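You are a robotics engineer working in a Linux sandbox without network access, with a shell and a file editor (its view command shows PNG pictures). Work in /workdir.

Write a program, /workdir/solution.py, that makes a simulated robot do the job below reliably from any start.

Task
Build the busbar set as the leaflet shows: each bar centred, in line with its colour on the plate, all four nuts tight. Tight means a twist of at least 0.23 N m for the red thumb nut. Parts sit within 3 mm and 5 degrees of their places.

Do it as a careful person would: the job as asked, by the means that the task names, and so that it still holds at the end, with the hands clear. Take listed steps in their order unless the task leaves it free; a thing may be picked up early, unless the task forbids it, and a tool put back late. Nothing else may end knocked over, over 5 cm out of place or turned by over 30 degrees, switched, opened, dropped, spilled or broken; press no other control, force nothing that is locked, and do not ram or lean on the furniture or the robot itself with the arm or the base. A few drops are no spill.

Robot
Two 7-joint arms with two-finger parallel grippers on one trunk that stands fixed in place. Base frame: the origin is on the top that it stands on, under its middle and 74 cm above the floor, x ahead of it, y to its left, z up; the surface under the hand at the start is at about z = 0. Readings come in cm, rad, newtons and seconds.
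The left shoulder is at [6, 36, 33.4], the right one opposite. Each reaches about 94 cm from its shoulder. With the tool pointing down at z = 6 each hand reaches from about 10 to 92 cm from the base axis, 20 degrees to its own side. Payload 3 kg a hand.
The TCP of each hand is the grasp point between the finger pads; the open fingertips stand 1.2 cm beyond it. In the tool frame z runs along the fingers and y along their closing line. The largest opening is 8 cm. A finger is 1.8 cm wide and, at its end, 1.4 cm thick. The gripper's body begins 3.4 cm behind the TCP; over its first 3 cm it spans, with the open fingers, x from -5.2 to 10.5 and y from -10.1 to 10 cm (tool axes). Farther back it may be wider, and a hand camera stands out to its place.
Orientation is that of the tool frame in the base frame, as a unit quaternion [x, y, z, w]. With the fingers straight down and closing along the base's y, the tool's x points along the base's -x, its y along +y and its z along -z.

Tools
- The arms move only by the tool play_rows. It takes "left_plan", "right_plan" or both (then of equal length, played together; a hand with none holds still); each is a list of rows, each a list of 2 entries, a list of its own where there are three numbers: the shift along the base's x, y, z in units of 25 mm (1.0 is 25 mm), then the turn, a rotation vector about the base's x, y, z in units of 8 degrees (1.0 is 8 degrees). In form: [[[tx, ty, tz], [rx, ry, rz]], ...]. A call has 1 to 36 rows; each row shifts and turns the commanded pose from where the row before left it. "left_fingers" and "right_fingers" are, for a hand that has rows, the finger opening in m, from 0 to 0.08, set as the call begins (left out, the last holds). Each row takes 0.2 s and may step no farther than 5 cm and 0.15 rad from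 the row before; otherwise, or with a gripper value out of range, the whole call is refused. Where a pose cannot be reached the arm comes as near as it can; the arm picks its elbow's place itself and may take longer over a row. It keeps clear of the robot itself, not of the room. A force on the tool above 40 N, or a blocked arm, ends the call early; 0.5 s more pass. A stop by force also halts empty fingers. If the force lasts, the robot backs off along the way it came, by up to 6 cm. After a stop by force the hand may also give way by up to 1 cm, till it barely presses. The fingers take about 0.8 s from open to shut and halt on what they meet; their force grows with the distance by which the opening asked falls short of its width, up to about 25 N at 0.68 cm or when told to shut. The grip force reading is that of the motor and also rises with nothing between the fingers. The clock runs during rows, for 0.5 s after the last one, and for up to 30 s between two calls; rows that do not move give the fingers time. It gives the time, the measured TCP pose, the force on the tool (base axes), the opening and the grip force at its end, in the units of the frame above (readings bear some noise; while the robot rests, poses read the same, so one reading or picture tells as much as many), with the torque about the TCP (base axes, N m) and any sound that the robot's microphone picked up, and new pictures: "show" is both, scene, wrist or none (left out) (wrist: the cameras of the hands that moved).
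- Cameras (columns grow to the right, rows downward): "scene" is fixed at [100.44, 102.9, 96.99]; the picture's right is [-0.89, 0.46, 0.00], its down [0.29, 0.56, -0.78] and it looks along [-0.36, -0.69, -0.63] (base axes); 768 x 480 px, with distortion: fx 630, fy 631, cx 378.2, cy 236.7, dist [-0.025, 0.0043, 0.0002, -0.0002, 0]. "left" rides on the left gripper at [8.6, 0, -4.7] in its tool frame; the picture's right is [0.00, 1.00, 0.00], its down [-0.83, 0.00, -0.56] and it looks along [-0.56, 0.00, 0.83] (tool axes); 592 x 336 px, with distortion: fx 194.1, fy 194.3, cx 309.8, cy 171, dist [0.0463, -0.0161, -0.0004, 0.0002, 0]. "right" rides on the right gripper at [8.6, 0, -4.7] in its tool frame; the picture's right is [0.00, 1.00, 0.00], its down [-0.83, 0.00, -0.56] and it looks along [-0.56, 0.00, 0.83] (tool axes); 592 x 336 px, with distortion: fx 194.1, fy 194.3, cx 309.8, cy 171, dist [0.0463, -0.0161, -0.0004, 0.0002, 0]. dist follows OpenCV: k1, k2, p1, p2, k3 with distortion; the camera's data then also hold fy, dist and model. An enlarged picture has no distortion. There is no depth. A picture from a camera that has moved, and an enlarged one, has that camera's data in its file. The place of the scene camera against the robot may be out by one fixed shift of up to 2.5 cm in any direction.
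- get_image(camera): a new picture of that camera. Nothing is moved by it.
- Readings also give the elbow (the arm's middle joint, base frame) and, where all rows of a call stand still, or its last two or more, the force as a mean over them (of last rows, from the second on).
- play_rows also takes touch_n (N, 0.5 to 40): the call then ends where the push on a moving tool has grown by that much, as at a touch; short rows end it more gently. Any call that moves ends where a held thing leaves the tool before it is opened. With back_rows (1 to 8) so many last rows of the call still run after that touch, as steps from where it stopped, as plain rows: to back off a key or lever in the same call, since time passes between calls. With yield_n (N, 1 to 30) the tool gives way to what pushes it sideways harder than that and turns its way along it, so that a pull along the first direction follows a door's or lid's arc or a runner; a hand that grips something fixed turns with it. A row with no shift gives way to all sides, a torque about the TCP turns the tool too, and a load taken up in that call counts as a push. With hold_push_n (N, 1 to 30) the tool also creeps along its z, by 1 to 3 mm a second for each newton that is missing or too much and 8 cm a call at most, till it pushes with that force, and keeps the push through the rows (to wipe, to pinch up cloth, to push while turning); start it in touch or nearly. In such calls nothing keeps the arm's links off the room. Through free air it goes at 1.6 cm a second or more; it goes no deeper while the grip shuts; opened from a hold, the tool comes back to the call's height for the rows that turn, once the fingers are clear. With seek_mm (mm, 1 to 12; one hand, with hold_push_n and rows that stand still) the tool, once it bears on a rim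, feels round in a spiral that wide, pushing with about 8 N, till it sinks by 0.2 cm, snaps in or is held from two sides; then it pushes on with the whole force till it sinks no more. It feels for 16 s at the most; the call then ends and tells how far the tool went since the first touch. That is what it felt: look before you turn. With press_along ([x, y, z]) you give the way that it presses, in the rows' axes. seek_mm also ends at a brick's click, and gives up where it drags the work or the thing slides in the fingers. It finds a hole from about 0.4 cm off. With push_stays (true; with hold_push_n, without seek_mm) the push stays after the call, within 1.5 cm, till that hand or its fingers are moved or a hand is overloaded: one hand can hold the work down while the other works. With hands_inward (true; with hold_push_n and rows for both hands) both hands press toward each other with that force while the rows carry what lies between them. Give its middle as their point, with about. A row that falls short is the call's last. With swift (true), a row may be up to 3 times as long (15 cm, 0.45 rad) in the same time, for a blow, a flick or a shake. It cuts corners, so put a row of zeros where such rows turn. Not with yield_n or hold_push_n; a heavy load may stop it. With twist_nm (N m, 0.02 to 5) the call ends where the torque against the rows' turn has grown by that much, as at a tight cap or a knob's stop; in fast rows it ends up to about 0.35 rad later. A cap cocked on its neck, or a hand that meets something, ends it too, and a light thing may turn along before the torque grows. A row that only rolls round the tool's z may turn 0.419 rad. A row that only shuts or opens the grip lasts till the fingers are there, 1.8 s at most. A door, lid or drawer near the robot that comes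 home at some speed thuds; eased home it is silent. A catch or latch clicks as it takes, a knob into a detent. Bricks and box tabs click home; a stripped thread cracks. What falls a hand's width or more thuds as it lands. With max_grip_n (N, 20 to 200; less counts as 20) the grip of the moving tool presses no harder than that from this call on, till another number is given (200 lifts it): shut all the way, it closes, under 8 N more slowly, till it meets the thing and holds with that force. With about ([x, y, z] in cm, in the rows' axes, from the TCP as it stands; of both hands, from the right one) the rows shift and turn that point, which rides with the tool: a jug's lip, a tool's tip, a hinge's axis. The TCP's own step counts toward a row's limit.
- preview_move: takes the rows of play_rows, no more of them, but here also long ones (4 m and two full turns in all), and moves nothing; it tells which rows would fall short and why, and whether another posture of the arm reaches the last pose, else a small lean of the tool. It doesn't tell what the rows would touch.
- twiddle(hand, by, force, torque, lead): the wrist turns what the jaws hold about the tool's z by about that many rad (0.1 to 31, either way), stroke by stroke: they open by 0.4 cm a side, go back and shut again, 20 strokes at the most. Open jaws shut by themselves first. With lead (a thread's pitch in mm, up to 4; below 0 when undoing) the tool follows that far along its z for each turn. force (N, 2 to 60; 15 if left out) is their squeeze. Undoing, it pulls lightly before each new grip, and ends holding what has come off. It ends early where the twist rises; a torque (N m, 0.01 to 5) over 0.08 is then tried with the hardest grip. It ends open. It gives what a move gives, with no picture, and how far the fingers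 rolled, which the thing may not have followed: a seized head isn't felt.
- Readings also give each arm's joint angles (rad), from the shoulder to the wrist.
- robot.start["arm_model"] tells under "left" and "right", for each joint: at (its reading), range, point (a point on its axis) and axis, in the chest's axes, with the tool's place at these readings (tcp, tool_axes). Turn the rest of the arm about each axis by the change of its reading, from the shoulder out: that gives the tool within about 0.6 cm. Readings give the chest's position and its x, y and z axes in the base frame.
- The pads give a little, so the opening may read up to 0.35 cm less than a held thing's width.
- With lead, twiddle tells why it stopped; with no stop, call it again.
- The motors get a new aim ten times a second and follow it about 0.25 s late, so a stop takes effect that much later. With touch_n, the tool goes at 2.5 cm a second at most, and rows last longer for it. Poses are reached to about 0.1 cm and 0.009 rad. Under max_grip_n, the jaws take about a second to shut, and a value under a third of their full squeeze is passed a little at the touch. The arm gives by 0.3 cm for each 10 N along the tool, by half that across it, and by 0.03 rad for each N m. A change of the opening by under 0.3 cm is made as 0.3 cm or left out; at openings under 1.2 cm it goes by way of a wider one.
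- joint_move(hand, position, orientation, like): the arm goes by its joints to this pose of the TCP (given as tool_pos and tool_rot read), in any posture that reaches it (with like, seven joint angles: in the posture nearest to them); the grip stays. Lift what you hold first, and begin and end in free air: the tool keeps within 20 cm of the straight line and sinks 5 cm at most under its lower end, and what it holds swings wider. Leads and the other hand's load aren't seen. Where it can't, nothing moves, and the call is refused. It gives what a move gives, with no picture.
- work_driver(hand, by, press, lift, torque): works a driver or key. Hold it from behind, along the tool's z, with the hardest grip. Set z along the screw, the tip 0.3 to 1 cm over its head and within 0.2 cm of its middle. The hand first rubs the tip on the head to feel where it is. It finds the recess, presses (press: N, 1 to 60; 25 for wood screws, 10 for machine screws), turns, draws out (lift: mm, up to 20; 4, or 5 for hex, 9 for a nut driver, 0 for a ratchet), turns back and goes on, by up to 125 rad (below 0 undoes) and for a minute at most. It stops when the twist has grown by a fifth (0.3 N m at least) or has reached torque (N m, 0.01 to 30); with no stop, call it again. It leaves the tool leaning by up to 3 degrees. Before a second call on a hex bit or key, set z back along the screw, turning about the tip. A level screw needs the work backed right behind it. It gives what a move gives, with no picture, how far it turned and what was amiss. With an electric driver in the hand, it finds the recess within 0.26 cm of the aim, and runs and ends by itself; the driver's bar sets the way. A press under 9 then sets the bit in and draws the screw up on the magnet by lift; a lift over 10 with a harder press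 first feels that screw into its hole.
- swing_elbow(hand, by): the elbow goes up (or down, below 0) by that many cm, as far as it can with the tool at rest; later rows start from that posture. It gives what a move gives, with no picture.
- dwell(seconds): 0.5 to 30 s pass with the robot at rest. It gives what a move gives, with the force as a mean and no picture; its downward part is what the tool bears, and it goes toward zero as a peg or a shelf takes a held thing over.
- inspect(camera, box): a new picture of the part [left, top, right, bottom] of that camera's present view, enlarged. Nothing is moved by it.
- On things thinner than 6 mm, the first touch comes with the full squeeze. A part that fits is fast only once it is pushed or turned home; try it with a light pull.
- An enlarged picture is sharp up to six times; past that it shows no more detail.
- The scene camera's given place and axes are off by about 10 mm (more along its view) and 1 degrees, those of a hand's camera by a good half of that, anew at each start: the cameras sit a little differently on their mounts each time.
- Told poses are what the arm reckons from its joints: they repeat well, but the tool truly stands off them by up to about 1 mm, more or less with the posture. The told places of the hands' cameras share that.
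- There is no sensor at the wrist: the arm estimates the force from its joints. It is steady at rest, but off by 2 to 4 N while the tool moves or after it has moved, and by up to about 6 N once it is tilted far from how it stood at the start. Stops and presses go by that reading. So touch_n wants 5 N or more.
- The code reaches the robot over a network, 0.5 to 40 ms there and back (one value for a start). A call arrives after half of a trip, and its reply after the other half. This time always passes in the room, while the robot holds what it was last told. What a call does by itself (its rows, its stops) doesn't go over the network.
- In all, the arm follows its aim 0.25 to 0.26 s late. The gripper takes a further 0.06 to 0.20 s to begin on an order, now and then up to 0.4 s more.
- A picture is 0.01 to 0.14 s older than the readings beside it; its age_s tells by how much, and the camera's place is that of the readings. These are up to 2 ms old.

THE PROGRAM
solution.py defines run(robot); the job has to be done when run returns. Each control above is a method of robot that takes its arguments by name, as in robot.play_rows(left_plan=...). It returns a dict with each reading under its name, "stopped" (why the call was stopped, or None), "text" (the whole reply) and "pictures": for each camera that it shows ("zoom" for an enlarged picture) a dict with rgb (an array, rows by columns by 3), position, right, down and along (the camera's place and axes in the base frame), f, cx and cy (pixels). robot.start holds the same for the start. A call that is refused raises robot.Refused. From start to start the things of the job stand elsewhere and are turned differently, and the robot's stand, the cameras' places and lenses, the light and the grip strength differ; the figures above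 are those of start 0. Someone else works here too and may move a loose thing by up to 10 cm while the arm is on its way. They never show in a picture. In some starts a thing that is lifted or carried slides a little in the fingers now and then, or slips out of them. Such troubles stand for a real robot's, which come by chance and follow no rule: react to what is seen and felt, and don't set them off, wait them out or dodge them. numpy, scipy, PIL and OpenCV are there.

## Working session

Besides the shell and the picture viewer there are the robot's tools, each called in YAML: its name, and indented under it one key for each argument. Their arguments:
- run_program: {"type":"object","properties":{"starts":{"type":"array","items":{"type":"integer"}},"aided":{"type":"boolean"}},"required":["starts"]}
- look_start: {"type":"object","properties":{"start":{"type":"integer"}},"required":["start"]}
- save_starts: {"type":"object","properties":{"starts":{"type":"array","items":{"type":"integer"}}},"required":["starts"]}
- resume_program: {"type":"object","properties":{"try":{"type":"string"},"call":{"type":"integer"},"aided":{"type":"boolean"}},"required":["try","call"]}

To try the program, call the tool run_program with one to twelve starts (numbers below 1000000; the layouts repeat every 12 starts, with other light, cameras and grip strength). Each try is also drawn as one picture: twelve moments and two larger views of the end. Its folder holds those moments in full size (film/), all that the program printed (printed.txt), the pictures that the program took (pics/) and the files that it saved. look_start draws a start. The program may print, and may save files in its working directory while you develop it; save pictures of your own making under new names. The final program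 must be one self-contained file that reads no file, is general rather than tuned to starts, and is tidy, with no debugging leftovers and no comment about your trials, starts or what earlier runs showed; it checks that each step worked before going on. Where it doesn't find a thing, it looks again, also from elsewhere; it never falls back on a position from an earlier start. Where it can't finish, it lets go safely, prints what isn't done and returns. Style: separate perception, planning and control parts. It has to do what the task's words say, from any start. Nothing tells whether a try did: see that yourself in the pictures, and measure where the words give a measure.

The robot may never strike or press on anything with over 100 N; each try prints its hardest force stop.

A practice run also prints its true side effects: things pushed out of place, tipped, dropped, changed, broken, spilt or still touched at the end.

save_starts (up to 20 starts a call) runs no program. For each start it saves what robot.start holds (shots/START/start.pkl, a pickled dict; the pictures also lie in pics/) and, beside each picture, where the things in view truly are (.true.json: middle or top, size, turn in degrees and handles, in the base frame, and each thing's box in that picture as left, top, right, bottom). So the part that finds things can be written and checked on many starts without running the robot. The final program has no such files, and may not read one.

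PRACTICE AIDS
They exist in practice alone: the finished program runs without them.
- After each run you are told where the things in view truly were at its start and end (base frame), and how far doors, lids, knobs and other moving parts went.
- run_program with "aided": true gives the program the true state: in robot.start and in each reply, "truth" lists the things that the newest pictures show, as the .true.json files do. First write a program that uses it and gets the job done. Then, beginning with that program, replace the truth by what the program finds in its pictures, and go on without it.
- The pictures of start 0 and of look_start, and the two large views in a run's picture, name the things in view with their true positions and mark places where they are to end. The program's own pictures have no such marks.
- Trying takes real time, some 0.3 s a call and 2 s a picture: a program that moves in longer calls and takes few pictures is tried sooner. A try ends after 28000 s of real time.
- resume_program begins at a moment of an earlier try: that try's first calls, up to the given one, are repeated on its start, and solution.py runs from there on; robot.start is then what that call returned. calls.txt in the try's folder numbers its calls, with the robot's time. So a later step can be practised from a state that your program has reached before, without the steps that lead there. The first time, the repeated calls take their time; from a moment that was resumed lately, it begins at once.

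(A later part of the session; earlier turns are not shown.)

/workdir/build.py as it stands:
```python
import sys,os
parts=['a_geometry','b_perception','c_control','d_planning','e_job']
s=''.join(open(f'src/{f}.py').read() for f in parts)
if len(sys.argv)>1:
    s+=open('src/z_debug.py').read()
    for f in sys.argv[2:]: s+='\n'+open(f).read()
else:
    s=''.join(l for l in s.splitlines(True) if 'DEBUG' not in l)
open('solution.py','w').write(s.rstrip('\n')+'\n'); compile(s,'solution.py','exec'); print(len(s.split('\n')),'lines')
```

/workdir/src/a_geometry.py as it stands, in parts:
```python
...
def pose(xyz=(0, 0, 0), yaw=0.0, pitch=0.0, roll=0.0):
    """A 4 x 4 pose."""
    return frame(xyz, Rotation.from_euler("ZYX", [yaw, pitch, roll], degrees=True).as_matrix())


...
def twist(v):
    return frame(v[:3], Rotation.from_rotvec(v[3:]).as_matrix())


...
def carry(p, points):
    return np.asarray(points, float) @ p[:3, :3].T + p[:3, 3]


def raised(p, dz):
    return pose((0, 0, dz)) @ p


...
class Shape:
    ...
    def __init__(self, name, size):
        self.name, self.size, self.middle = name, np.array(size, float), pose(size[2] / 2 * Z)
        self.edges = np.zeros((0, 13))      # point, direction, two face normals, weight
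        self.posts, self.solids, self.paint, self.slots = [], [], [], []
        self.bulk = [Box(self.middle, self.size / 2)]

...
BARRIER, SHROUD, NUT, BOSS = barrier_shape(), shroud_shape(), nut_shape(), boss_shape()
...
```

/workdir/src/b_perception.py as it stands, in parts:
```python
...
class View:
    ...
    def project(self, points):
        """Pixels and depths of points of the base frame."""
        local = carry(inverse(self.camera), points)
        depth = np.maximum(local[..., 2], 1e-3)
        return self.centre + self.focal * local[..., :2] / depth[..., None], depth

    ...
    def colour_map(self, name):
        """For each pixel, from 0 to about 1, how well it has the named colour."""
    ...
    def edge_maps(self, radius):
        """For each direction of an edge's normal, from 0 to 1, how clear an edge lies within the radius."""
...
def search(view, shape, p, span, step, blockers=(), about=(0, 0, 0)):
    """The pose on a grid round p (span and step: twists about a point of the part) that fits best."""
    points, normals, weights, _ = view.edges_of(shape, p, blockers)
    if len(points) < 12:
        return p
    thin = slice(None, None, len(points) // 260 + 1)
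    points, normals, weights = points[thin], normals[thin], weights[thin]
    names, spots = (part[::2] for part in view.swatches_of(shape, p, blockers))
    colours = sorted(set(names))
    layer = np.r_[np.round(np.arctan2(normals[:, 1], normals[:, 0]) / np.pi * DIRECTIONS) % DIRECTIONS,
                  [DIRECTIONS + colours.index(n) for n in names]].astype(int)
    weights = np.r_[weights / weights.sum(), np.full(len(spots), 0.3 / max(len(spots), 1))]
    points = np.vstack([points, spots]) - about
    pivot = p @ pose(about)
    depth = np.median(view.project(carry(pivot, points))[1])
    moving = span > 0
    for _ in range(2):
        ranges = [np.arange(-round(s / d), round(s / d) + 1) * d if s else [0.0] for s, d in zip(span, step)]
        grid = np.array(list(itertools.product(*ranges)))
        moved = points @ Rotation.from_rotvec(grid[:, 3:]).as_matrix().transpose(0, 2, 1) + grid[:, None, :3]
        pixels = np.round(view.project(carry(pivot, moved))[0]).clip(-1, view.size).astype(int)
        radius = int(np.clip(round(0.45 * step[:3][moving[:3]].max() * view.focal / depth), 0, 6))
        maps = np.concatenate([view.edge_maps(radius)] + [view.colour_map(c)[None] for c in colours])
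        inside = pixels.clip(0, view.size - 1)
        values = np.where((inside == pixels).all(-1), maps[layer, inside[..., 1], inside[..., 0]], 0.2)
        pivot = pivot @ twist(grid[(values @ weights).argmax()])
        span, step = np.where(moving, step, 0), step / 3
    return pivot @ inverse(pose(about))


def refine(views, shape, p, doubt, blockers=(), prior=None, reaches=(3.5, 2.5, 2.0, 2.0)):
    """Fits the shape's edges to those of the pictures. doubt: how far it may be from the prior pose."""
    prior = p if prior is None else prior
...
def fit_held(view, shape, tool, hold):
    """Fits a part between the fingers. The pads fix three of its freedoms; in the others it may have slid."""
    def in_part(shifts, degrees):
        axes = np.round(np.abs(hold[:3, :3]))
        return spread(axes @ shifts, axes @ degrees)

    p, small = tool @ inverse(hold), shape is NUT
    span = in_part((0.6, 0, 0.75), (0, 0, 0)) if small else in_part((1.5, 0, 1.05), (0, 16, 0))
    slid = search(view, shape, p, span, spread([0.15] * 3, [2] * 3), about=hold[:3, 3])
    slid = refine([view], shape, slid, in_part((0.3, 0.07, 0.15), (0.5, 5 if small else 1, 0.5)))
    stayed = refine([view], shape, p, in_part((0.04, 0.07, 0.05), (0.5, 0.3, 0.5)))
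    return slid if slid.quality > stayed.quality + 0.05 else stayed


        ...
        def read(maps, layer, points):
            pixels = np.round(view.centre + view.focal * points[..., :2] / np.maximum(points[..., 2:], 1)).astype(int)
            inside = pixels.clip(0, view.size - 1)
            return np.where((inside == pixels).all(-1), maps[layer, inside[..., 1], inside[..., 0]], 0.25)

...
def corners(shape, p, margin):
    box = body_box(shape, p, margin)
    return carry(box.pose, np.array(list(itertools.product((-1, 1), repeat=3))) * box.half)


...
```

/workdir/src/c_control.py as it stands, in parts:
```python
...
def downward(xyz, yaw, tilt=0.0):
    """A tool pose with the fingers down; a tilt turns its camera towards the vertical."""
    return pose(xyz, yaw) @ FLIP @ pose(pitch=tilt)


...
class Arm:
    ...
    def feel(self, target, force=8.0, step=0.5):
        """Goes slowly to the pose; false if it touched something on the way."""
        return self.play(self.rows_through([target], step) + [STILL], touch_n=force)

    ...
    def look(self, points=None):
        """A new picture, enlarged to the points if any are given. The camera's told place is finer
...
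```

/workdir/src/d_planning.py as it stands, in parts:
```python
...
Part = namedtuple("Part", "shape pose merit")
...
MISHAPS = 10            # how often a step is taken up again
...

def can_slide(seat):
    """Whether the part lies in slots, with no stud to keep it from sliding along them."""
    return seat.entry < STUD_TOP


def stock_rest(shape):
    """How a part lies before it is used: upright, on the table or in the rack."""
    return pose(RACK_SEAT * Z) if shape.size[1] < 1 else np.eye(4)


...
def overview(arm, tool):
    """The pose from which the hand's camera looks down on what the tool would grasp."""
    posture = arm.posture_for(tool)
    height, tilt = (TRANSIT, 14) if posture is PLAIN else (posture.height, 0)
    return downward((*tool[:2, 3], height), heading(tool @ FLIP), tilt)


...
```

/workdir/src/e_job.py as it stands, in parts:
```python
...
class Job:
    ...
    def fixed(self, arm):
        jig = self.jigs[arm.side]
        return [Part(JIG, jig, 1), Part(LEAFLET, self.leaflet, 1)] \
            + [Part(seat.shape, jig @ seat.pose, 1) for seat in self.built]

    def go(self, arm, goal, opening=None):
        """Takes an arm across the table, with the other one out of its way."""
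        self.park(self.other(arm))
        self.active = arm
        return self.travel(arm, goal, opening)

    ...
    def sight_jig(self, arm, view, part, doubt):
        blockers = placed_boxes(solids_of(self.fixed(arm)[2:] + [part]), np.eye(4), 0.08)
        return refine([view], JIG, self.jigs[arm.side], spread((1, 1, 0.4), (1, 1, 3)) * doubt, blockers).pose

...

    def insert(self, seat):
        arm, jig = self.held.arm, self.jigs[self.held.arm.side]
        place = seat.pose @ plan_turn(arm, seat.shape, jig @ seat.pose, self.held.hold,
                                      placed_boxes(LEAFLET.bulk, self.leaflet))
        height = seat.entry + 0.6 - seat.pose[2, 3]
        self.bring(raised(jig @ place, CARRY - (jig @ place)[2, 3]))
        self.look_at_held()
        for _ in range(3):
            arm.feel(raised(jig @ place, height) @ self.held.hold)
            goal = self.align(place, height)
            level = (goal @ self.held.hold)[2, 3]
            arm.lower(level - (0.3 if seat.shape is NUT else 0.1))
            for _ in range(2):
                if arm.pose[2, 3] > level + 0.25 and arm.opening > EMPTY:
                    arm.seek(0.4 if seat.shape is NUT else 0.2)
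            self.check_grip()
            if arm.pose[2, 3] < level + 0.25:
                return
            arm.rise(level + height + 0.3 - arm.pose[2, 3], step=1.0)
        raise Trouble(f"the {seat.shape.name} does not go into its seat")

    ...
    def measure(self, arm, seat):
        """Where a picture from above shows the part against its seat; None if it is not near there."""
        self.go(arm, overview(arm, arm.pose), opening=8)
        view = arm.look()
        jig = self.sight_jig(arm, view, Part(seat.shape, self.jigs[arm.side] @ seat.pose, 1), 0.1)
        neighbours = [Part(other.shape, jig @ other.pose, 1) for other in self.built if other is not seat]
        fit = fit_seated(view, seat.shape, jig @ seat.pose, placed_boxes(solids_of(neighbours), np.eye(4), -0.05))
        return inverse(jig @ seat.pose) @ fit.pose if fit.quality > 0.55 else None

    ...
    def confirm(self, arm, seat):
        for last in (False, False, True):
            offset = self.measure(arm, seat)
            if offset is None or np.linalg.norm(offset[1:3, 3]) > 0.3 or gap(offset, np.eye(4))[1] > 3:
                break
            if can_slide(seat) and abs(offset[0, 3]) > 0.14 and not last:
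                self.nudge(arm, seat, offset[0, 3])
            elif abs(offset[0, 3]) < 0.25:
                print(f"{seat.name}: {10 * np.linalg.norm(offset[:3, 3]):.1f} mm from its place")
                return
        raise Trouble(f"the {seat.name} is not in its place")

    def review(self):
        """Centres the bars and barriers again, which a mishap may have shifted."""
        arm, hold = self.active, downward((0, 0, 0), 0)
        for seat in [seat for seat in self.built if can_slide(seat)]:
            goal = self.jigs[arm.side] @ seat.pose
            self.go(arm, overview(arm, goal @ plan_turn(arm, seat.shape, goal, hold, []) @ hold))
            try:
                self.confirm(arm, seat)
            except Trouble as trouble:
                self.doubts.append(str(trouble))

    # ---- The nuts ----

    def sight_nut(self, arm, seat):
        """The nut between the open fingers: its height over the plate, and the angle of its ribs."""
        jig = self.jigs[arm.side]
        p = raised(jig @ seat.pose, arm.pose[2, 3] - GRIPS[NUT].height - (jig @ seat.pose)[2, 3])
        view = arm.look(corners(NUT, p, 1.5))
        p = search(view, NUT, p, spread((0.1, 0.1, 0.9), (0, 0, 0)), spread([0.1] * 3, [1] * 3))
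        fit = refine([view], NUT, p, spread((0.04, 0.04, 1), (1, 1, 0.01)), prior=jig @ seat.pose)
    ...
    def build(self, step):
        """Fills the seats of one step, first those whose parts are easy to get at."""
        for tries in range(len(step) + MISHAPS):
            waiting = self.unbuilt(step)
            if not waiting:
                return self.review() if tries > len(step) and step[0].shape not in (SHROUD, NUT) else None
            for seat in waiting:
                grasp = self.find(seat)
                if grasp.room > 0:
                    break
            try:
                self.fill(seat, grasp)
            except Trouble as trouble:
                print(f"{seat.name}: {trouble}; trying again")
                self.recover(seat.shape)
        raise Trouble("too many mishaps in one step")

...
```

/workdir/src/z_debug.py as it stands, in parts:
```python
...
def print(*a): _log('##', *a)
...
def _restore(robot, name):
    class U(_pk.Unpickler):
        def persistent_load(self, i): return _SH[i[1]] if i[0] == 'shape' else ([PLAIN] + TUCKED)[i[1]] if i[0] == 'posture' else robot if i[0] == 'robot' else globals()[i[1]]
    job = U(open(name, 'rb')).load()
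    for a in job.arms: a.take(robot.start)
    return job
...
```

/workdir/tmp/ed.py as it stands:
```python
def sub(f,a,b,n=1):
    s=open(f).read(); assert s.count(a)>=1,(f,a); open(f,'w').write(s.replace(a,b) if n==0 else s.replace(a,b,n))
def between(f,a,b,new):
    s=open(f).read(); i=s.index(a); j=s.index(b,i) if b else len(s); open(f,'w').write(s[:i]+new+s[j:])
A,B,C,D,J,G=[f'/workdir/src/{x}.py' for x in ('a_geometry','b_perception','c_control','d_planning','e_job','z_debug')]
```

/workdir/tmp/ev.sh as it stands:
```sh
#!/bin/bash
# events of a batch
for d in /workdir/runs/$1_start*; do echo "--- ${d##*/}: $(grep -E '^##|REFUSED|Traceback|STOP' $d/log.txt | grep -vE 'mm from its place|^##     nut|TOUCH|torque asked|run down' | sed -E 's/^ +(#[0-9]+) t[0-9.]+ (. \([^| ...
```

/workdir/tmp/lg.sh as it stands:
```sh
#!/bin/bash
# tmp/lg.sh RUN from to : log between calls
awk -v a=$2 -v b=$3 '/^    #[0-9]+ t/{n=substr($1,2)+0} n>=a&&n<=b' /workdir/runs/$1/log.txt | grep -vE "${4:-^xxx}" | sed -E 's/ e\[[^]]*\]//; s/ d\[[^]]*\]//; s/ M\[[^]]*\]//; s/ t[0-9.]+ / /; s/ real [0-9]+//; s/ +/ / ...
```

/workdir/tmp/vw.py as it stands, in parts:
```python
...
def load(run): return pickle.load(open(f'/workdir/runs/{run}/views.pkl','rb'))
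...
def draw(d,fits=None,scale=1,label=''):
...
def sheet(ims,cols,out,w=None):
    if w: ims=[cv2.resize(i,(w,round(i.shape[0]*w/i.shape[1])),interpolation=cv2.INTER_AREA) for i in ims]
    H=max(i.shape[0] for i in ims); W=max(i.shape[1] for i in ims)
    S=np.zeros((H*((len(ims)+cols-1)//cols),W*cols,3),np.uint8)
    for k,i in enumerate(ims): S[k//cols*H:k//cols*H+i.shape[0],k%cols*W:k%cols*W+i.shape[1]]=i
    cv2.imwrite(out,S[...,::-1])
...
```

```bash
cd /workdir && sed -n 720,764p runs/039_start34/log.txt | sed -E 's/ M\[[^]]*\]//; s/ t[0-9.]+ / /; s/ real [0-9]+//; s/ +/ /g' | cut -c1-190
```

```text
 #267 l (27.19,-30.02,7.89|-114.65,0.07,0.32) w0.22 F[-1.6 -1.7 -0.7] [ 0.57 1.04 0.89 1.55 -0.92 1.01 -0.27] EL[27.69, 14.4, 44.8] 
 > insert call 267 barrier 3
 TRUTH phase barrier (45.2, -8.5, 12.3) 81.0 1
 #268 l (45.92,-3.99,14.56|-98.76,-0.17,-0.15) w0.22 F[-1.2 -1.1 -1.2] 
 > look_at_held call 268
 view 74 left f185 noise 1.8 look_at_held
 fit barrier (45.18,-8.81,10.20|-98.67,12.34,-0.09) q0.64 c0.75 s0.91 e[0.09 0.03 0.1 ] d[-0.07 0.01 -0.07 0.04 -0.17 0.08]
 fit barrier (45.23,-8.51,9.99|-98.69,-0.15,-0.23) q0.92 c0.88 s0.74 e[0.03 0.02 0.04] d[ 0.02 0.01 0.02 -0.08 0.01 0.03]
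 hold (-4.52,-0.02,4.58|-0.03,-0.01,0.08)
 TRUTH phase barrier (45.2, -8.5, 6.8) 82.0 0
 #270 l (45.89,-4.01,9.09|-98.44,0.01,0.16) w0.22 F[ 0.7 -0.6 0.7] 
 > align call 270 
 > look_at_held call 270
 view 75 left f185 noise 1.5 look_at_held
 fit barrier (45.31,-8.29,3.42|-98.32,10.50,-0.00) q0.94 c1.00 s0.67 e[0.06 0.02 0.03] d[-0.07 -0.01 0.12 -0.15 -0.14 -0.01]
 fit barrier (45.27,-8.49,4.51|-98.38,-0.11,-0.05) q0.94 c0.97 s0.74 e[0.03 0.02 0.04] d[-0.01 -0.01 -0.01 -0.2 -0.08 -0.03]
 hold (-4.50,-0.02,4.60|0.00,0.07,0.27)
 fit jig (41.88,-7.93,1.28|-8.52,-0.08,-0.07) q0.75 c0.73 s0.46 e[0.01 0.01 0.01] d[-0.02 0.07 -0.02 0.01 -0.02 -0. ]
 #272 l (45.90,-4.00,9.09|-98.44,0.01,0.16) w0.22 F[ 0.7 -0.5 0.3] 
 > look_at_held call 272
 view 76 left f185 noise 1.5 look_at_held
 fit barrier (45.26,-8.55,3.89|-98.35,4.31,-0.22) q0.98 c0.98 s0.75 e[0.06 0.02 0.03] d[-0.15 -0. 0.13 -0.17 -0.24 0.03]
 fit barrier (45.26,-8.49,4.51|-98.40,-0.09,-0.20) q0.93 c0.96 s0.74 e[0.03 0.02 0.04] d[ 0. -0.01 0.01 -0.15 0.02 -0.02]
 hold (-4.96,-0.03,4.85|-0.05,-4.35,0.44)
 fit jig (41.88,-7.93,1.28|-8.51,-0.07,-0.08) q0.75 c0.73 s0.46 e[0.01 0.01 0.01] d[-0.02 0.07 -0.02 0.01 -0.01 0.01]
 TRUTH phase barrier (45.2, -8.2, 7.5) 81.0 5
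 #274 l (45.94,-3.54,9.36|-98.70,-4.44,0.42) w0.22 F[ 0. -0.1 -0.8] 
 TRUTH phase barrier (45.2, -8.2, 4.6) 81.0 5
 #275 l (45.90,-3.50,6.46|-98.70,-4.44,0.42) w0.22 F[-0.1 0.4 0. ] 
 > release call 275
 TRUTH phase barrier (45.2, -8.1, 4.0) 82.0 1
 #276 l (45.90,-3.49,6.46|-98.70,-4.44,0.42) w1.32 F[-0.1 0.5 0.4] 
 TRUTH phase barrier (45.3, -8.1, 4.0) 82.0 1
 #277 l (45.92,-3.47,9.47|-98.70,-4.44,0.42) w1.32 F[-0.7 -0.6 -2.4] 
 > confirm call 277 barrier 3
 TRUTH phase barrier (45.2, -8.1, 4.0) 82.0 0
 #278 l (45.90,-3.45,15.97|-98.73,14.11,0.15) w7.97 F[-1.2 -0.6 -0.2] 
 view 77 left f185 noise 1.8 measure
 fit jig (41.86,-7.94,1.30|-8.60,-0.08,-0.10) q0.87 c0.68 s0.62 e[0.01 0.01 0.02] d[-0.03 0.06 0. -0.02 -0.02 -0.08]
 fit barrier (45.21,-8.55,1.91|81.45,0.17,-0.07) q0.86 c0.91 s1.00 e[0.05 0.03 0.09] d[ 0.24 -0.03 0.1 0.01 0.07 0.41]
 fit barrier (45.11,-9.16,2.74|81.44,3.10,-0.07) q0.87 c0.82 s1.00 e[0.08 0.03 0.11] d[ 0.04 0. 0.23 0. -1.4 -0. ]
## barrier 3: 1.4 mm from its place
===== fill call 279 right clamp left (47.95,25.75,-0.04|-101.85,0.02,0.03) hold[1.7 0. 2.2] open4.10 room0.30
 > make_room call 279 left (47.95,25.75,-0.04|-101.85,0.02,0.03) hold[1.7 0. 2.2] open4.10 room0.30
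 > approach call 279 left (47.95,25.75,-0.04|-101.85,0.02,0.03) hold[1.7 0. 2.2] open4.10 room0.30
```

```bash
cd /workdir && python3 tmp/vw.py 039_start34 74 76 77 66
```

```text
(no output)
```

View /workdir/tmp/m.png

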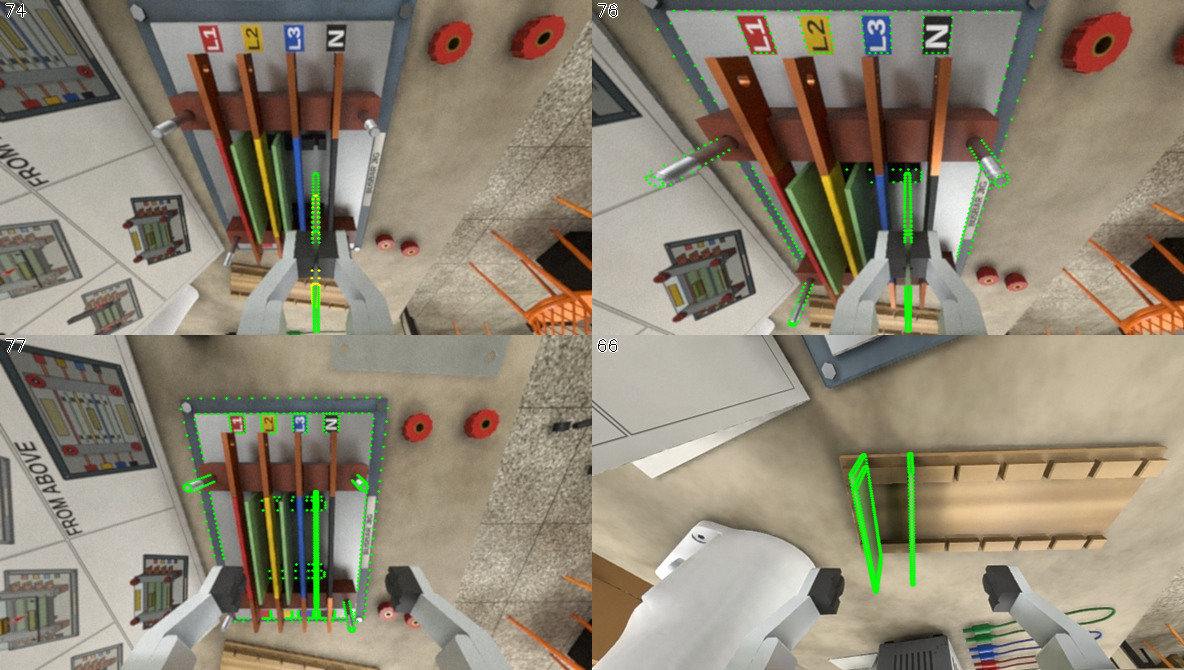

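```bash
cd /workdir
cat > tmp/hs.py <<'E'
import re,glob,numpy as np,sys
from scipy.spatial.transform import Rotation as R
H={'support':1.3,'clamp':1,'bar':1,'barrier':2.25,'shroud':1.2,'nut':.8}
rows=[]
for f in sorted(glob.glob('/workdir/runs/0[2-9][0-9]_*/log.txt')):
    if int(f.split('/')[-2][:3])<int(sys.argv[1]): continue
    L=open(f).read().split('\n'); T=[]
    for i,l in enumerate(L):
        m=re.match(r' +TRUTH (.*) \(([-\d.]+), ([-\d.]+), ([-\d.]+)\) ([-\d.]+) (\d+)',l)
        if m: T.append((m[1],np.array([float(m[k]) for k in (2,3,4)]),int(m[6])))
        if 'view' in l and l.endswith('look_at_held'):
            fs=[re.match(r' +fit (.*?) \((.*?)\|(.*?)\) q([\d.]+) c([\d.]+) s([\d.]+)',x) for x in L[i+1:i+3]]
            if not all(fs): continue
            k=fs[0][1].split()[-1]; o=[]
            for m in fs:
                r=R.from_euler('ZYX',[float(x) for x in m[3].split(',')],degrees=True); z=r.apply([0,0,1])
                o.append((np.array([float(x) for x in m[2].split(',')])+H[k]*z,np.degrees(np.arccos(abs(z[2]))),float(m[4]),float(m[5])))
            t=[x for x in T if x[0].endswith(k) and np.linalg.norm(x[1]-o[1][0])<2]
            if not t or o[1][1]>20: continue
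            t=t[-1]; tt=min(t[2],180-t[2])
            rows.append((k,f.split('/')[-2],l.split()[1],[(np.linalg.norm(c-t[1]),abs(a-tt),q,cc) for c,a,q,cc in o]))
for k in H:
    r=[x for x in rows if x[0]==k]; q=np.array([x[3][1][2] for x in r if x[3][1][0]<.22])
    print(k,len(r),'stayed q min/5%/med',q.min(),np.percentile(q,5).round(2),np.median(q),'slid err 50/90',np.percentile([x[3][0][0] for x in r],[50,90]).round(2))
    for x in r:
        s,t=x[3]
        if s[2]>t[2]+.035 or t[0]>.25 or t[1]>1.6: print('   ',x[1],x[2],'slid e%.2f a%.1f q%.2f c%.2f'%s,'| stayed e%.2f a%.1f q%.2f c%.2f'%t)
E
python3 tmp/hs.py 26
```

```text
support 141 stayed q min/5%/med 0.82 0.87 0.94 slid err 50/90 [0.09 0.13]
    034_start7 39 slid e0.05 a0.4 q0.95 c0.76 | stayed e0.44 a4.0 q0.46 c0.72
    034_start7 50 slid e1.46 a1.0 q0.95 c0.84 | stayed e1.46 a1.0 q0.95 c0.84
clamp 90 stayed q min/5%/med 0.88 0.91 0.98 slid err 50/90 [0.07 0.11]
    039_start24 73 slid e0.11 a0.2 q0.99 c1.30 | stayed e0.22 a2.3 q0.50 c1.29
    039_start26 73 slid e0.05 a0.2 q0.97 c1.67 | stayed e0.07 a0.4 q0.89 c1.68
bar 247 stayed q min/5%/med 0.7 0.81 0.97 slid err 50/90 [0.11 0.29]
    026_start11 27 slid e0.09 a0.1 q1.00 c0.87 | stayed e0.09 a0.7 q0.94 c0.76
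    029_start18 28 slid e0.10 a0.0 q0.96 c0.92 | stayed e0.06 a0.5 q0.87 c0.92
    029_start18 33 slid e0.17 a0.8 q0.79 c0.92 | stayed e0.17 a0.3 q0.74 c0.92
    029_start18 40 slid e0.14 a0.8 q0.94 c0.92 | stayed e0.09 a0.7 q0.88 c0.92
    029_start18 46 slid e0.27 a0.8 q0.93 c0.79 | stayed e0.21 a0.1 q0.88 c0.82
    029_start18 47 slid e0.28 a0.4 q0.91 c0.82 | stayed e0.23 a0.1 q0.87 c0.82
    034_start3 67 slid e0.12 a0.1 q1.00 c0.56 | stayed e0.13 a2.8 q0.71 c0.79
    034_start3 69 slid e0.12 a0.1 q1.00 c0.56 | stayed e0.14 a2.6 q0.78 c0.56
    034_start3 77 slid e0.60 a2.3 q1.00 c0.76 | stayed e0.41 a2.8 q0.99 c0.76
    034_start3 78 slid e0.14 a0.5 q1.00 c0.76 | stayed e0.29 a1.4 q0.74 c0.76
    034_start3 80 slid e0.14 a0.2 q1.00 c0.76 | stayed e0.28 a1.9 q0.77 c0.76
    034_start3 87 slid e0.09 a0.0 q1.00 c0.76 | stayed e0.17 a3.0 q0.70 c0.71
    034_start3 89 slid e0.10 a0.4 q1.00 c0.76 | stayed e0.17 a1.9 q0.84 c0.76
    034_start3 97 slid e1.30 a7.8 q0.73 c0.78 | stayed e0.34 a1.8 q0.84 c0.75
    034_start3 98 slid e1.34 a7.5 q0.79 c0.78 | stayed e0.34 a1.5 q0.89 c0.76
    034_start7 54 slid e0.32 a2.7 q0.93 c0.87 | stayed e0.02 a0.2 q0.86 c0.87
    034_start7 55 slid e0.28 a1.7 q0.95 c0.87 | stayed e0.29 a1.7 q0.95 c0.87
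    039_start35 28 slid e0.23 a1.4 q0.93 c0.76 | stayed e0.08 a0.3 q0.80 c0.76
    039_start35 35 slid e0.27 a1.1 q0.97 c0.76 | stayed e0.06 a0.1 q0.88 c0.76
    039_start35 36 slid e0.40 a1.5 q0.99 c0.76 | stayed e0.24 a0.7 q0.94 c0.76
    039_start35 42 slid e0.26 a1.3 q0.97 c0.76 | stayed e0.07 a0.2 q0.86 c0.76
    039_start35 43 slid e0.39 a0.5 q0.97 c0.76 | stayed e0.26 a0.7 q0.97 c0.76
    039_start35 49 slid e0.29 a1.2 q0.97 c0.74 | stayed e0.10 a0.1 q0.85 c0.74
    039_start35 50 slid e0.44 a0.2 q0.96 c0.75 | stayed e0.32 a0.4 q0.97 c0.75
barrier 155 stayed q min/5%/med 0.77 0.81 0.93 slid err 50/90 [0.52 1.17]
    029_start21 52 slid e0.11 a1.1 q0.81 c1.00 | stayed e0.08 a0.2 q0.77 c1.00
    039_start26 55 slid e0.06 a0.4 q0.87 c1.00 | stayed e0.05 a0.2 q0.83 c1.00
    039_start34 76 slid e0.70 a4.3 q0.98 c0.98 | stayed e0.08 a0.2 q0.93 c0.96
shroud 41 stayed q min/5%/med 0.95 0.97 0.99 slid err 50/90 [0.07 0.16]
nut 177 stayed q min/5%/med 0.56 0.65 0.9 slid err 50/90 [0.25 0.63]
    026_start11 83 slid e0.43 a0.7 q0.71 c1.00 | stayed e0.19 a0.2 q0.61 c1.00
    026_start11 84 slid e0.66 a0.6 q0.61 c1.00 | stayed e0.42 a0.9 q0.74 c1.00
    026_start2 103 slid e0.32 a1.3 q0.85 c0.47 | stayed e0.10 a0.3 q0.71 c0.47
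    026_start2 104 slid e0.37 a0.9 q0.83 c0.52 | stayed e0.37 a0.9 q0.78 c0.52
    029_start12 98 slid e0.27 a1.9 q0.77 c0.84 | stayed e0.15 a0.1 q0.70 c0.84
    029_start18 85 slid e0.47 a2.0 q0.98 c0.93 | stayed e0.09 a0.1 q0.93 c0.93
    029_start19 97 slid e0.12 a1.6 q0.61 c0.39 | stayed e0.25 a0.8 q0.64 c0.41
    029_start19 102 slid e0.26 a0.5 q0.90 c1.00 | stayed e0.06 a0.4 q0.86 c1.00
    036_start3 51 slid e0.64 a5.4 q0.81 c0.88 | stayed e0.09 a0.7 q0.75 c1.00
    036_start3 52 slid e0.84 a4.2 q0.64 c1.00 | stayed e0.69 a6.7 q0.75 c0.88
    036_start3 59 slid e1.46 a5.5 q0.77 c1.00 | stayed e1.34 a6.9 q0.81 c1.00
    036_start3 60 slid e1.15 a6.9 q0.73 c1.00 | stayed e0.94 a6.8 q0.81 c1.00
    036_start3 61 slid e1.05 a6.9 q0.73 c1.00 | stayed e0.91 a6.8 q0.81 c1.00
    039_start24 89 slid e0.25 a0.9 q0.94 c0.84 | stayed e0.13 a0.2 q0.90 c0.83
    039_start24 100 slid e0.31 a1.1 q0.96 c0.75 | stayed e0.12 a0.3 q0.92 c0.75
    039_start26 89 slid e0.18 a0.6 q0.94 c0.88 | stayed e0.08 a0.2 q0.90 c0.88
    039_start29 86 slid e0.15 a1.0 q0.93 c0.85 | stayed e0.08 a0.2 q0.89 c0.84
```

```bash
cd /workdir && cat > tmp/e1.py <<'E'
from ed import *
sub(B,'''    return slid if slid.quality > stayed.quality + 0.05 else stayed''','''    margin = 0.15 if shape.thin else 0.1 if small else 0.05
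    return slid if slid.quality > stayed.quality + margin else stayed''')
sub(B,'''The pads fix three of its freedoms; in the others it may have slid."""''','''The pads fix three of its freedoms; in the others it may have slid,
    which takes clearer evidence for a part that is small or seen edge-on."""''')
sub(A,'''        self.edges = np.zeros((0, 13))''','''        self.thin = size[1] < 1
        self.edges = np.zeros((0, 13))''')
for f in (B,D,J): sub(f,"shape.size[1] < 1","shape.thin",0)
between(B,'''        moved = points @ Rotation.from_rotvec(grid''','''        span, step = np.where''','''        radius = int(np.clip(round(0.45 * step[:3][moving[:3]].max() * view.focal / depth), 0, 6))
        maps = np.concatenate([view.edge_maps(radius)] + [view.colour_map(c)[None] for c in colours])
        scores = []
        for moves in np.array_split(grid, len(grid) // 300 + 1):
            moved = points @ Rotation.from_rotvec(moves[:, 3:]).as_matrix().transpose(0, 2, 1) + moves[:, None, :3]
            pixels = np.round(view.project(carry(pivot, moved))[0]).clip(-1, view.size).astype(int)
            inside = pixels.clip(0, view.size - 1)
            values = np.where((inside == pixels).all(-1), maps[layer, inside[..., 1], inside[..., 0]], 0.2)
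            scores.extend(values @ weights)
        pivot = pivot @ twist(grid[np.argmax(scores)])
''')
sub(J,'''        self.go(arm, overview(arm, arm.pose), opening=8)
        view = arm.look()
        jig = self.sight_jig(arm, view, Part(seat.shape, self.jigs[arm.side] @ seat.pose, 1), 0.1)
''','''        jig = self.jigs[arm.side]
        broadside = jig @ downward(seat.pose[:3, 3], 0)
        self.go(arm, overview(arm, broadside if seat.shape.thin else arm.pose), opening=8)
        view = arm.look()
        jig = self.sight_jig(arm, view, Part(seat.shape, jig @ seat.pose, 1), 0.1)
''')
between(J,'''    def review(self):''','''    # ---- The nuts''','''    def review(self):
        """Centres the bars and barriers again, which later work may have shifted."""
        for seat in self.built:
            try:
                if seat.shape.thin:
                    self.confirm(self.active, seat)
            except Trouble as trouble:
                self.doubts.append(str(trouble))

''')
sub(J,"can_slide(seat) and abs(offset[0, 3]) > 0.14","seat.shape.thin and abs(offset[0, 3]) > 0.13")
between(D,'def can_slide(','def stock_rest(','')
sub(J,"                return self.review() if tries > len(step) and step[0].shape not in (SHROUD, NUT) else None","                return")
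sub(J,"        for tries in range(len(step) + MISHAPS):","        if step[0].shape is SHROUD:\n            self.review()\n        for _ in range(len(step) + MISHAPS):")
sub(J,'''        for _ in range(3):
            arm.feel(raised(jig @ place''','''        for slack in (0.65, 1.05, 1.45) if seat.shape.thin else (0.25,) * 3:
            arm.feel(raised(jig @ place''')
sub(J,'''            if arm.pose[2, 3] < level + 0.25:
                return''','''            if arm.pose[2, 3] < level + slack:
                return''')
sub(J,'''    def insert(self, seat):
''','''    def insert(self, seat):
        """Lowers the held part into its seat. A thin one may bear early, having slid in the fingers unseen."""
''')
E
cd tmp && python3 e1.py && cd .. && grep -n "size\[1\]" src/[a-e]*.py | cut -c1-160; sed -n 402,428p runs/039_start31/log.txt | sed -E 's/ M\[[^]]*\]//; s/ e\[.*//; s/ t[0-9.]+ / /; s/ real [0-9]+//; s/ +/ /g' | cut -c1-150; grep -n "view.*aim" runs/039_start31/log.txt | awk '{print $3}' | tr '\n' ' '
```

```text
src/a_geometry.py:131:        self.thin = size[1] < 1
src/b_perception.py:338:                    and all(gap(p, known @ centre)[0] > 0.8 + 0.4 * shape.size[1] for known in taken):
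 fit blue bar (47.65,-6.32,10.04|84.41,0.62,0.13) q0.93 c0.76 s0.71
 hold (0.01,-0.00,1.94|0.12,-0.20,0.00)
 TRUTH blue busbar (47.7, -6.3, 5.5) 84.0 0
 #122 r (47.69,-6.34,6.43|84.41,-0.65,0.03) w0.48 F[-0.6 -1.7 0. ] 
 > align call 122 
 > look_at_held call 122
 TRUTH blue busbar (47.8, -6.3, 5.6) 84.0 0
 view 41 right f185 noise 0.8 look_at_held
 fit blue bar (47.68,-6.41,4.59|84.26,0.18,-0.04) q0.91 c0.76 s0.72
 fit blue bar (47.69,-6.34,4.51|84.28,-0.30,-0.03) q0.93 c0.76 s0.71
 hold (0.01,-0.00,1.94|0.13,-0.25,0.01)
 fit jig (45.95,-6.14,1.29|-5.75,-0.01,-0.06) q0.84 c1.00 s0.23
 TRUTH yellow busbar (44.4, -6.0, 4.1) 84.0 0
 TRUTH blue busbar (47.8, -6.3, 4.9) 84.0 0
 #124 r (47.74,-6.32,5.76|84.41,-0.57,-0.05) w0.48 F[ 0. -1.9 -1.5] STOP stopped in row 5 : TOUCH 
 TRUTH brown support (45.1, -14.6, 2.6) 84.0 0
 TRUTH brown support (46.8, 2.4, 2.6) -96.0 0
 TRUTH red busbar (40.8, -5.7, 4.1) 84.0 0
 TRUTH yellow busbar (44.3, -5.9, 4.1) 84.0 0
 TRUTH blue busbar (47.6, -6.4, 4.1) 85.0 0
 #125 r (47.58,-6.44,4.93|85.22,-0.41,-0.23) w0.48 F[-2.8 -0.5 8.4] ['the right tool went since the first touch: [-0.13, -0.09, -0.06]']
 > release call 125
 TRUTH blue busbar (47.6, -6.5, 4.1) 85.0 0
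 #126 r (47.58,-6.47,4.94|85.06,-0.42,-0.23) w1.48 F[-0.2 0.3 1.9] 
 #127 r (47.58,-6.52,7.68|85.06,-0.42,-0.23) w1.48 F[-1. -1.3 3. ] 
 > confirm call 127 blue bar
 #128 r (47.58,-6.50,15.99|85.02,13.74,-0.03) w7.99 F[ 0.5 -0.9 0.9] 
16 21 27 33 39 44 50 56 62 68 73 79 84 90 96 102 
```

```bash
cd /workdir && cat > exp.py <<'E'
def _main(robot):
    job=_restore(robot,'/workdir/runs/039_start34/state%d.pkl'%CALL)
    job.review()
    arm=job.arms[1]; jig=job.jigs['right']
    job.go(arm, downward(jig[:3, 3] + (0, 0, 19), 165, -10))
    for box in ((150,0,330,100),(290,0,470,100),(150,70,330,170),(290,70,470,170),(0,0,592,336)): robot.inspect(camera='right',box=list(box))
    job.build(job.steps[4]); job.active.look(corners(SHROUD,jig@job.steps[4][0].pose,0))
    print('end')
E
grep "=====" runs/039_start34/log.txt | grep shroud | cut -c1-60; echo "CALL=$(grep '=====' runs/039_start34/log.txt | grep shroud | awk '{print $4}')" >> exp.py; python3 build.py debug exp.py
```

```text
===== fill call 317 real 1292 shroud left (60.21,18.55,0.02|
1956 lines
```

resume_program:
  try: "039_start34"
  call: 317
  aided: true

```text
start 34: the program ran to its end; ended at 821 s after 120 calls; force stops 0; side effects: none; picture: runs/040_start34/film.png
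truly, at the start (base frame, cm): brown support middle [63.3, -10.6, 1.3], turned 169.0 degrees; grey clamp middle [48.0, 25.7, 1.0], turned 168.0 degrees; brown support middle [57.4, -9.4, 1.3], turned 169.0 degrees; grey clamp middle [37.9, 23.7, 1.0], turned 172.0 degrees; red busbar middle [40.6, -41.1, 1.8], turned 66.0 degrees; yellow busbar middle [48.3, -44.6, 1.8], turned 66.0 degrees; blue busbar middle [36.8, -39.4, 1.8], turned 66.0 degrees; black busbar middle [44.4, -42.9, 1.8], turned 66.0 degrees; phase barrier middle [33.0, -37.6, 3.1], turned 66.0 degrees; phase barrier middle [29.1, -35.9, 3.1], turned 66.0 degrees; phase barrier middle [25.3, -34.1, 3.1], turned 66.0 degrees; clear shroud middle [60.1, 18.6, 1.2], turned 79.0 degrees; red thumb nut middle [58.8, -26.3, 0.8], turned 77.0 degrees; red thumb nut middle [54.4, -23.9, 0.8], turned 82.0 degrees; red thumb nut middle [65.3, 2.4, 0.8], turned 87.0 degrees; red thumb nut middle [58.3, 3.1, 0.8], turned 79.0 degrees
truly, at the end (base frame, cm): brown support middle [43.1, 0.4, 2.6], turned -99.0 degrees; grey clamp middle [40.6, -16.5, 5.3], turned 81.0 degrees; brown support middle [40.6, -16.4, 2.6], turned 81.0 degrees; grey clamp middle [43.1, 0.4, 5.3], turned -99.0 degrees; red busbar middle [36.8, -7.2, 4.1], turned 81.0 degrees; yellow busbar middle [40.2, -7.8, 4.1], turned 81.0 degrees; blue busbar middle [43.5, -8.2, 4.1], turned -99.0 degrees; black busbar middle [46.9, -8.9, 4.1], turned 81.0 degrees; phase barrier middle [38.5, -7.5, 4.0], turned -99.0 degrees; phase barrier middle [41.8, -8.0, 4.0], turned -98.0 degrees; phase barrier middle [45.2, -8.6, 4.0], turned 81.0 degrees; clear shroud middle [41.9, -8.0, 7.5], turned 81.0 degrees; red thumb nut middle [58.8, -26.3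, 0.8], turned 77.0 degrees; red thumb nut middle [54.4, -23.9, 0.8], turned 82.0 degrees; red thumb nut middle [65.3, 2.4, 0.8], turned 87.0 degrees; red thumb nut middle [58.3, 3.1, 0.8], turned 79.0 degrees
## end
 real 717
```

```bash
cd /workdir && tmp/lg.sh 040_start34 0 30 'File|view|fit jig|> ' | head -70; ls runs/040_start34/pics | grep png | tr '\n' ' '
```

```text
 TRUTH brown support (43.1, 0.4, 2.6) -99.0 0
 TRUTH grey clamp (40.6, -16.4, 5.3) 82.0 0
 TRUTH brown support (40.6, -16.4, 2.6) 81.0 0
 TRUTH grey clamp (43.1, 0.4, 5.3) -99.0 0
 TRUTH red busbar (36.8, -7.2, 4.1) 81.0 0
 TRUTH yellow busbar (40.2, -7.8, 4.1) 81.0 0
 TRUTH blue busbar (43.5, -8.2, 4.1) -99.0 0
 TRUTH black busbar (46.9, -8.8, 4.1) 81.0 0
 TRUTH phase barrier (38.5, -7.5, 4.0) -99.0 0
 TRUTH phase barrier (41.8, -8.0, 4.0) -98.0 0
 TRUTH phase barrier (45.3, -8.1, 4.0) 82.0 0
 TRUTH clear shroud (60.1, 18.6, 1.2) 79.0 0
 TRUTH red thumb nut (58.8, -26.3, 0.8) 77.0 0
 TRUTH red thumb nut (54.4, -23.9, 0.8) 82.0 0
 TRUTH red thumb nut (65.3, 2.4, 0.8) 87.0 0
 TRUTH red thumb nut (58.3, 3.1, 0.8) 79.0 0
 #0 l (44.84,0.14,16.00|-11.56,13.99,0.09) w7.97 F[-1. -0.3 0.2] ['0.95 times; it has an f, cx and cy of its own']
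 #0 r (45.04,-47.99,29.99|45.18,-0.02,-0.26) w7.99 F[-0.4 -0.2 0.5] ['0.95 times; it has an f, cx and cy of its own']
 #1 l (36.87,-7.24,15.99|-8.69,14.28,-0.16) w7.97 F[-0.4 -1.2 -0.5] 
 fit red bar (36.89,-7.22,2.95|81.43,0.02,-0.22) q0.93 c0.85 s0.79
 fit red bar (36.92,-7.25,2.87|81.67,-0.69,-0.33) q0.92 c0.87 s0.79
## red bar: 1.9 mm from its place
 #3 l (40.24,-7.73,15.97|-8.30,13.83,0.15) w7.97 F[-0.5 -0.2 -1.7] 
 fit yellow bar (40.24,-7.72,3.04|81.45,0.10,-0.03) q0.76 c0.88 s0.79
 fit yellow bar (40.19,-7.72,3.14|81.86,-0.88,0.04) q0.74 c0.92 s0.79
## yellow bar: 1.0 mm from its place
 #5 l (43.54,-8.26,15.98|-8.64,13.84,0.22) w7.97 F[-0.9 -1.1 0.2] 
 fit blue bar (43.56,-8.22,3.01|81.51,-0.12,-0.01) q0.75 c0.71 s0.79
 fit blue bar (43.55,-8.23,3.02|81.65,-0.49,0.04) q0.73 c0.71 s0.79
## blue bar: 0.9 mm from its place
 #7 l (46.95,-8.73,15.98|-8.25,14.14,-0.33) w7.97 F[-1.1 0.5 -0.4] 
 fit black bar (46.94,-8.52,3.07|81.41,0.26,-0.07) q0.81 c0.83 s0.79
 fit black bar (46.66,-8.73,3.69|81.90,-0.92,-0.13) q0.83 c0.80 s0.81
 #9 l (48.61,2.75,7.98|-98.51,0.01,0.16) w1.54 F[-0.3 -0.2 -2.4] 
 #10 l (48.62,2.76,8.00|-98.51,0.01,0.16) w1.54 F[-0.4 -0.3 -2.3] 
 #11 l (48.67,2.76,5.03|-98.60,-0.41,-0.05) w1.54 F[-0.7 0. -0.1] 
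 #12 l (48.67,2.76,5.04|-98.60,-0.41,-0.05) w0.49 F[-0.7 -0.1 -0.2] 
 TRUTH grey clamp (40.6, -16.5, 5.3) 81.0 0
 TRUTH black busbar (46.8, -9.0, 4.1) 81.0 0
 #13 l (48.57,2.55,5.05|-98.51,-0.25,-0.06) w0.49 F[-0.7 1.7 -0.7] 
 TRUTH black busbar (46.9, -9.0, 4.1) 81.0 0
 #14 l (48.66,2.46,5.17|-98.51,-0.25,-0.06) w1.49 F[-1.2 -0.3 -1. ] 
 #15 l (48.59,2.52,8.09|-98.51,-0.25,-0.06) w1.49 F[-0.9 -0.8 -1.7] 
 #16 l (46.97,-8.81,16.03|-8.64,13.84,0.22) w7.99 F[-1.4 0. -2. ] 
 fit black bar (46.85,-8.99,3.13|81.35,0.07,-0.03) q0.83 c0.78 s0.79
 fit black bar (46.81,-8.98,3.23|81.04,0.85,0.03) q0.83 c0.79 s0.79
 #18 l (48.60,2.30,8.00|-98.76,0.16,-0.01) w1.57 F[ 0.1 -0.3 -0.6] 
 #19 l (48.58,2.28,8.00|-98.19,0.16,-0.01) w1.57 F[-0.2 -0.7 -0.5] 
 #20 l (48.55,2.28,5.03|-98.19,0.16,-0.01) w1.57 F[-0.1 0.7 -1.3] 
 TRUTH black busbar (46.8, -9.0, 4.1) 82.0 0
 #21 l (48.54,2.28,5.03|-98.28,0.16,-0.01) w0.49 F[-0.5 0.8 -1.1] 
 TRUTH grey clamp (43.1, 0.4, 5.3) -98.0 0
 TRUTH black busbar (46.9, -8.7, 4.1) 82.0 0
 #22 l (48.60,2.58,5.07|-98.28,0.16,-0.01) w0.49 F[-0.8 -0.5 -1.2] 
 TRUTH black busbar (46.9, -8.6, 4.1) 82.0 0
 #23 l (48.54,2.55,5.07|-98.44,-0.24,0.10) w1.49 F[-0.4 0.8 -0.4] 
 #24 l (48.56,2.54,8.01|-98.44,-0.24,0.10) w1.49 F[-0.8 -0.8 0.3] 
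 #25 l (46.96,-8.77,16.07|-8.42,14.17,0.11) w7.99 F[ 0.5 0. -1.2] 
 fit black bar (46.89,-8.47,3.19|81.58,0.11,-0.10) q0.77 c0.82 s0.80
 fit black bar (46.88,-8.47,3.24|81.67,-0.10,-0.15) q0.79 c0.82 s0.80
## black bar: 2.7 mm from its place
 #27 l (38.55,-7.49,16.00|-8.45,14.04,-0.12) w7.99 F[ 0.6 0.3 -0.3] 
 fit barrier (38.40,-7.37,1.72|81.52,0.02,0.43) q0.96 c0.79 s1.00
 fit barrier (38.37,-7.34,1.70|81.88,-0.91,0.89) q0.96 c0.79 s1.00
## barrier 1: 1.3 mm from its place
 #29 l (41.88,-8.01,16.00|-8.43,14.05,0.00) w7.99 F[-1. -0.3 -0.1] 
 fit barrier (41.78,-7.92,1.73|81.44,0.05,0.15) q0.96 c0.75 s1.00
 fit barrier (41.60,-7.64,2.32|81.68,-0.51,0.14) q0.92 c0.74 s1.00
## barrier 2: 1.4 mm from its place
358_zoom.png 360_zoom.png 362_zoom.png 364_zoom.png 366_zoom.png 375_zoom.png 385_zoom.png 387_zoom.png 389_zoom.png 391_zoom.png 400_zoom.png 405_zoom.png 406_zoom.png 407_zoom.png 408_zoom.png 409_zoom.png 411_zoom.png 413_zoom.png 415_zoom.png 417_zoom.png 426_zoom.png 436_zoom.png 438_zoom.png 440_zoom.png 442_zoom.png 446_zoom.png 448_zoom.png 456_zoom.png 458_zoom.png 460_zoom.png 462_zoom.png 464_zoom.png 466_zoom.png 468_zoom.png 474_zoom.png 477_zoom.png 482_zoom.png 483_zoom.png 
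```

```bash
cd /workdir && python3 - <<'E'
import sys; sys.path.insert(0,'/workdir/tmp')
from vw import *
V=load('040_start34')
a=draw(V[3],V[3]['fits'][1:2],3)[300:820,350:1500]; b=draw(V[3],[],3)[300:820,350:1500]
sheet([a,b],1,'/workdir/tmp/m.png')
E
grep -E "^##|nudge" runs/040_start34/log.txt | cut -c1-22 | tr '\n' ';'
```

```text
## red bar: 1.9 mm fro;## yellow bar: 1.0 mm ;## blue bar: 0.9 mm fr;  > nudge call 8 real ;  > nudge call 17 real;## black bar: 2.7 mm f;## barrier 1: 1.3 mm f;## barrier 2: 1.4 mm f;  > nudge call 32 real;## barrier 3: 1.5 mm f;## red bar: 1.0 mm fro;## yellow bar: 1.1 mm ;## blue bar: 0.8 mm fr;  > nudge call 57 real;  > nudge call 66 real;## black bar: 1.3 mm f;## barrier 1: 1.2 mm f;## barrier 2: 1.4 mm f;## barrier 3: 1.4 mm f;## shroud: the shroud ;## shroud: 0.7 mm from;## end;
```

View /workdir/tmp/m.png

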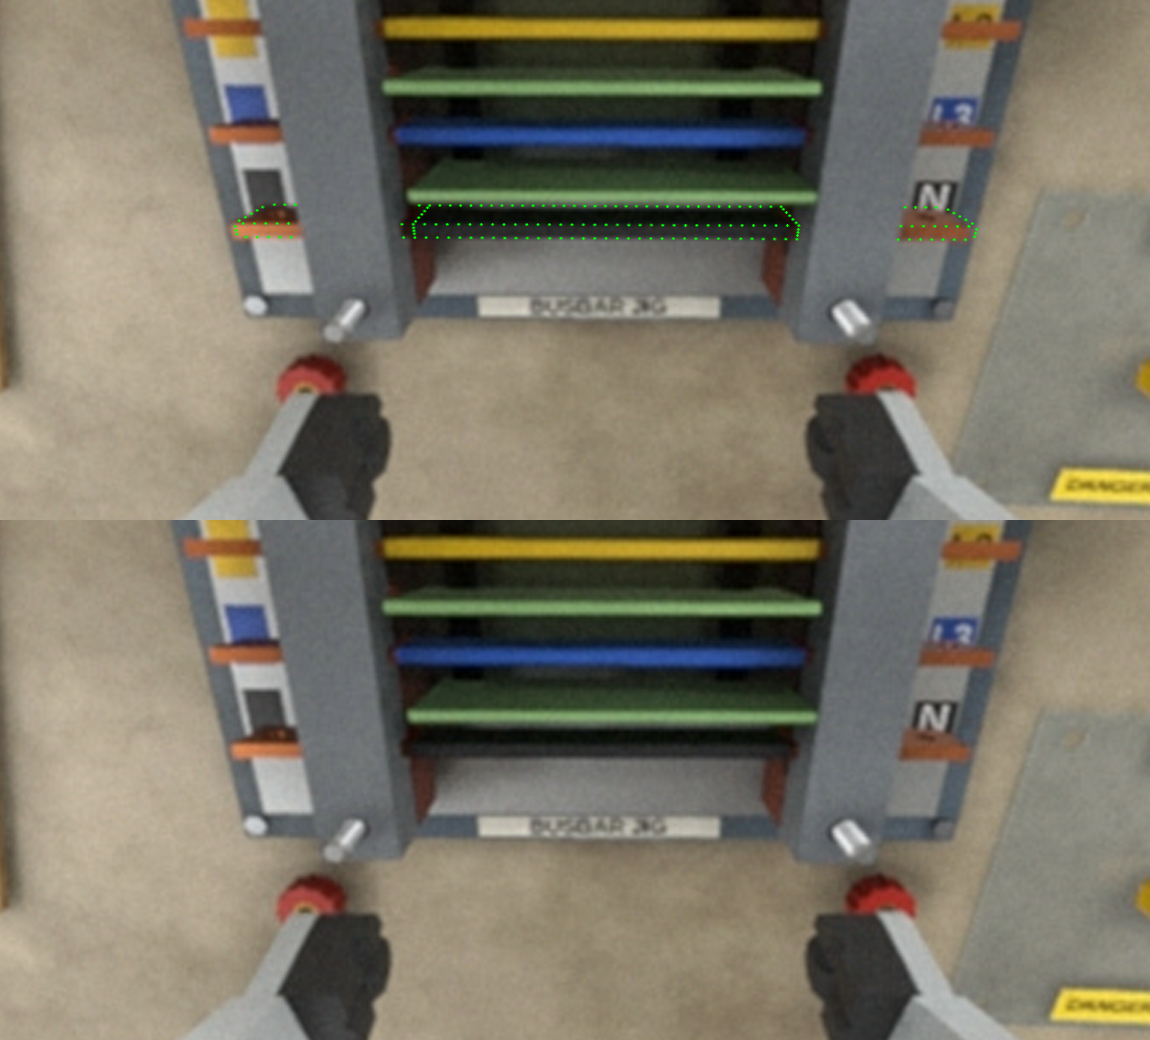

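```bash
cd /workdir && tmp/ev.sh 040; python3 - <<'E'
import sys; sys.path.insert(0,'/workdir/tmp')
from vw import *
d='/workdir/runs/040_start34/pics/'
sheet([cv2.imread(d+f'{n}_zoom.png')[...,::-1] for n in (409,483,407,408)],2,'/workdir/tmp/m.png')
E
```

```text
--- 040_start34: #92 l (46.69,-1.01,11.93) : the held thing left the tool ;shroud: the shroud has slipped out of the fingers; trying again;end;
```

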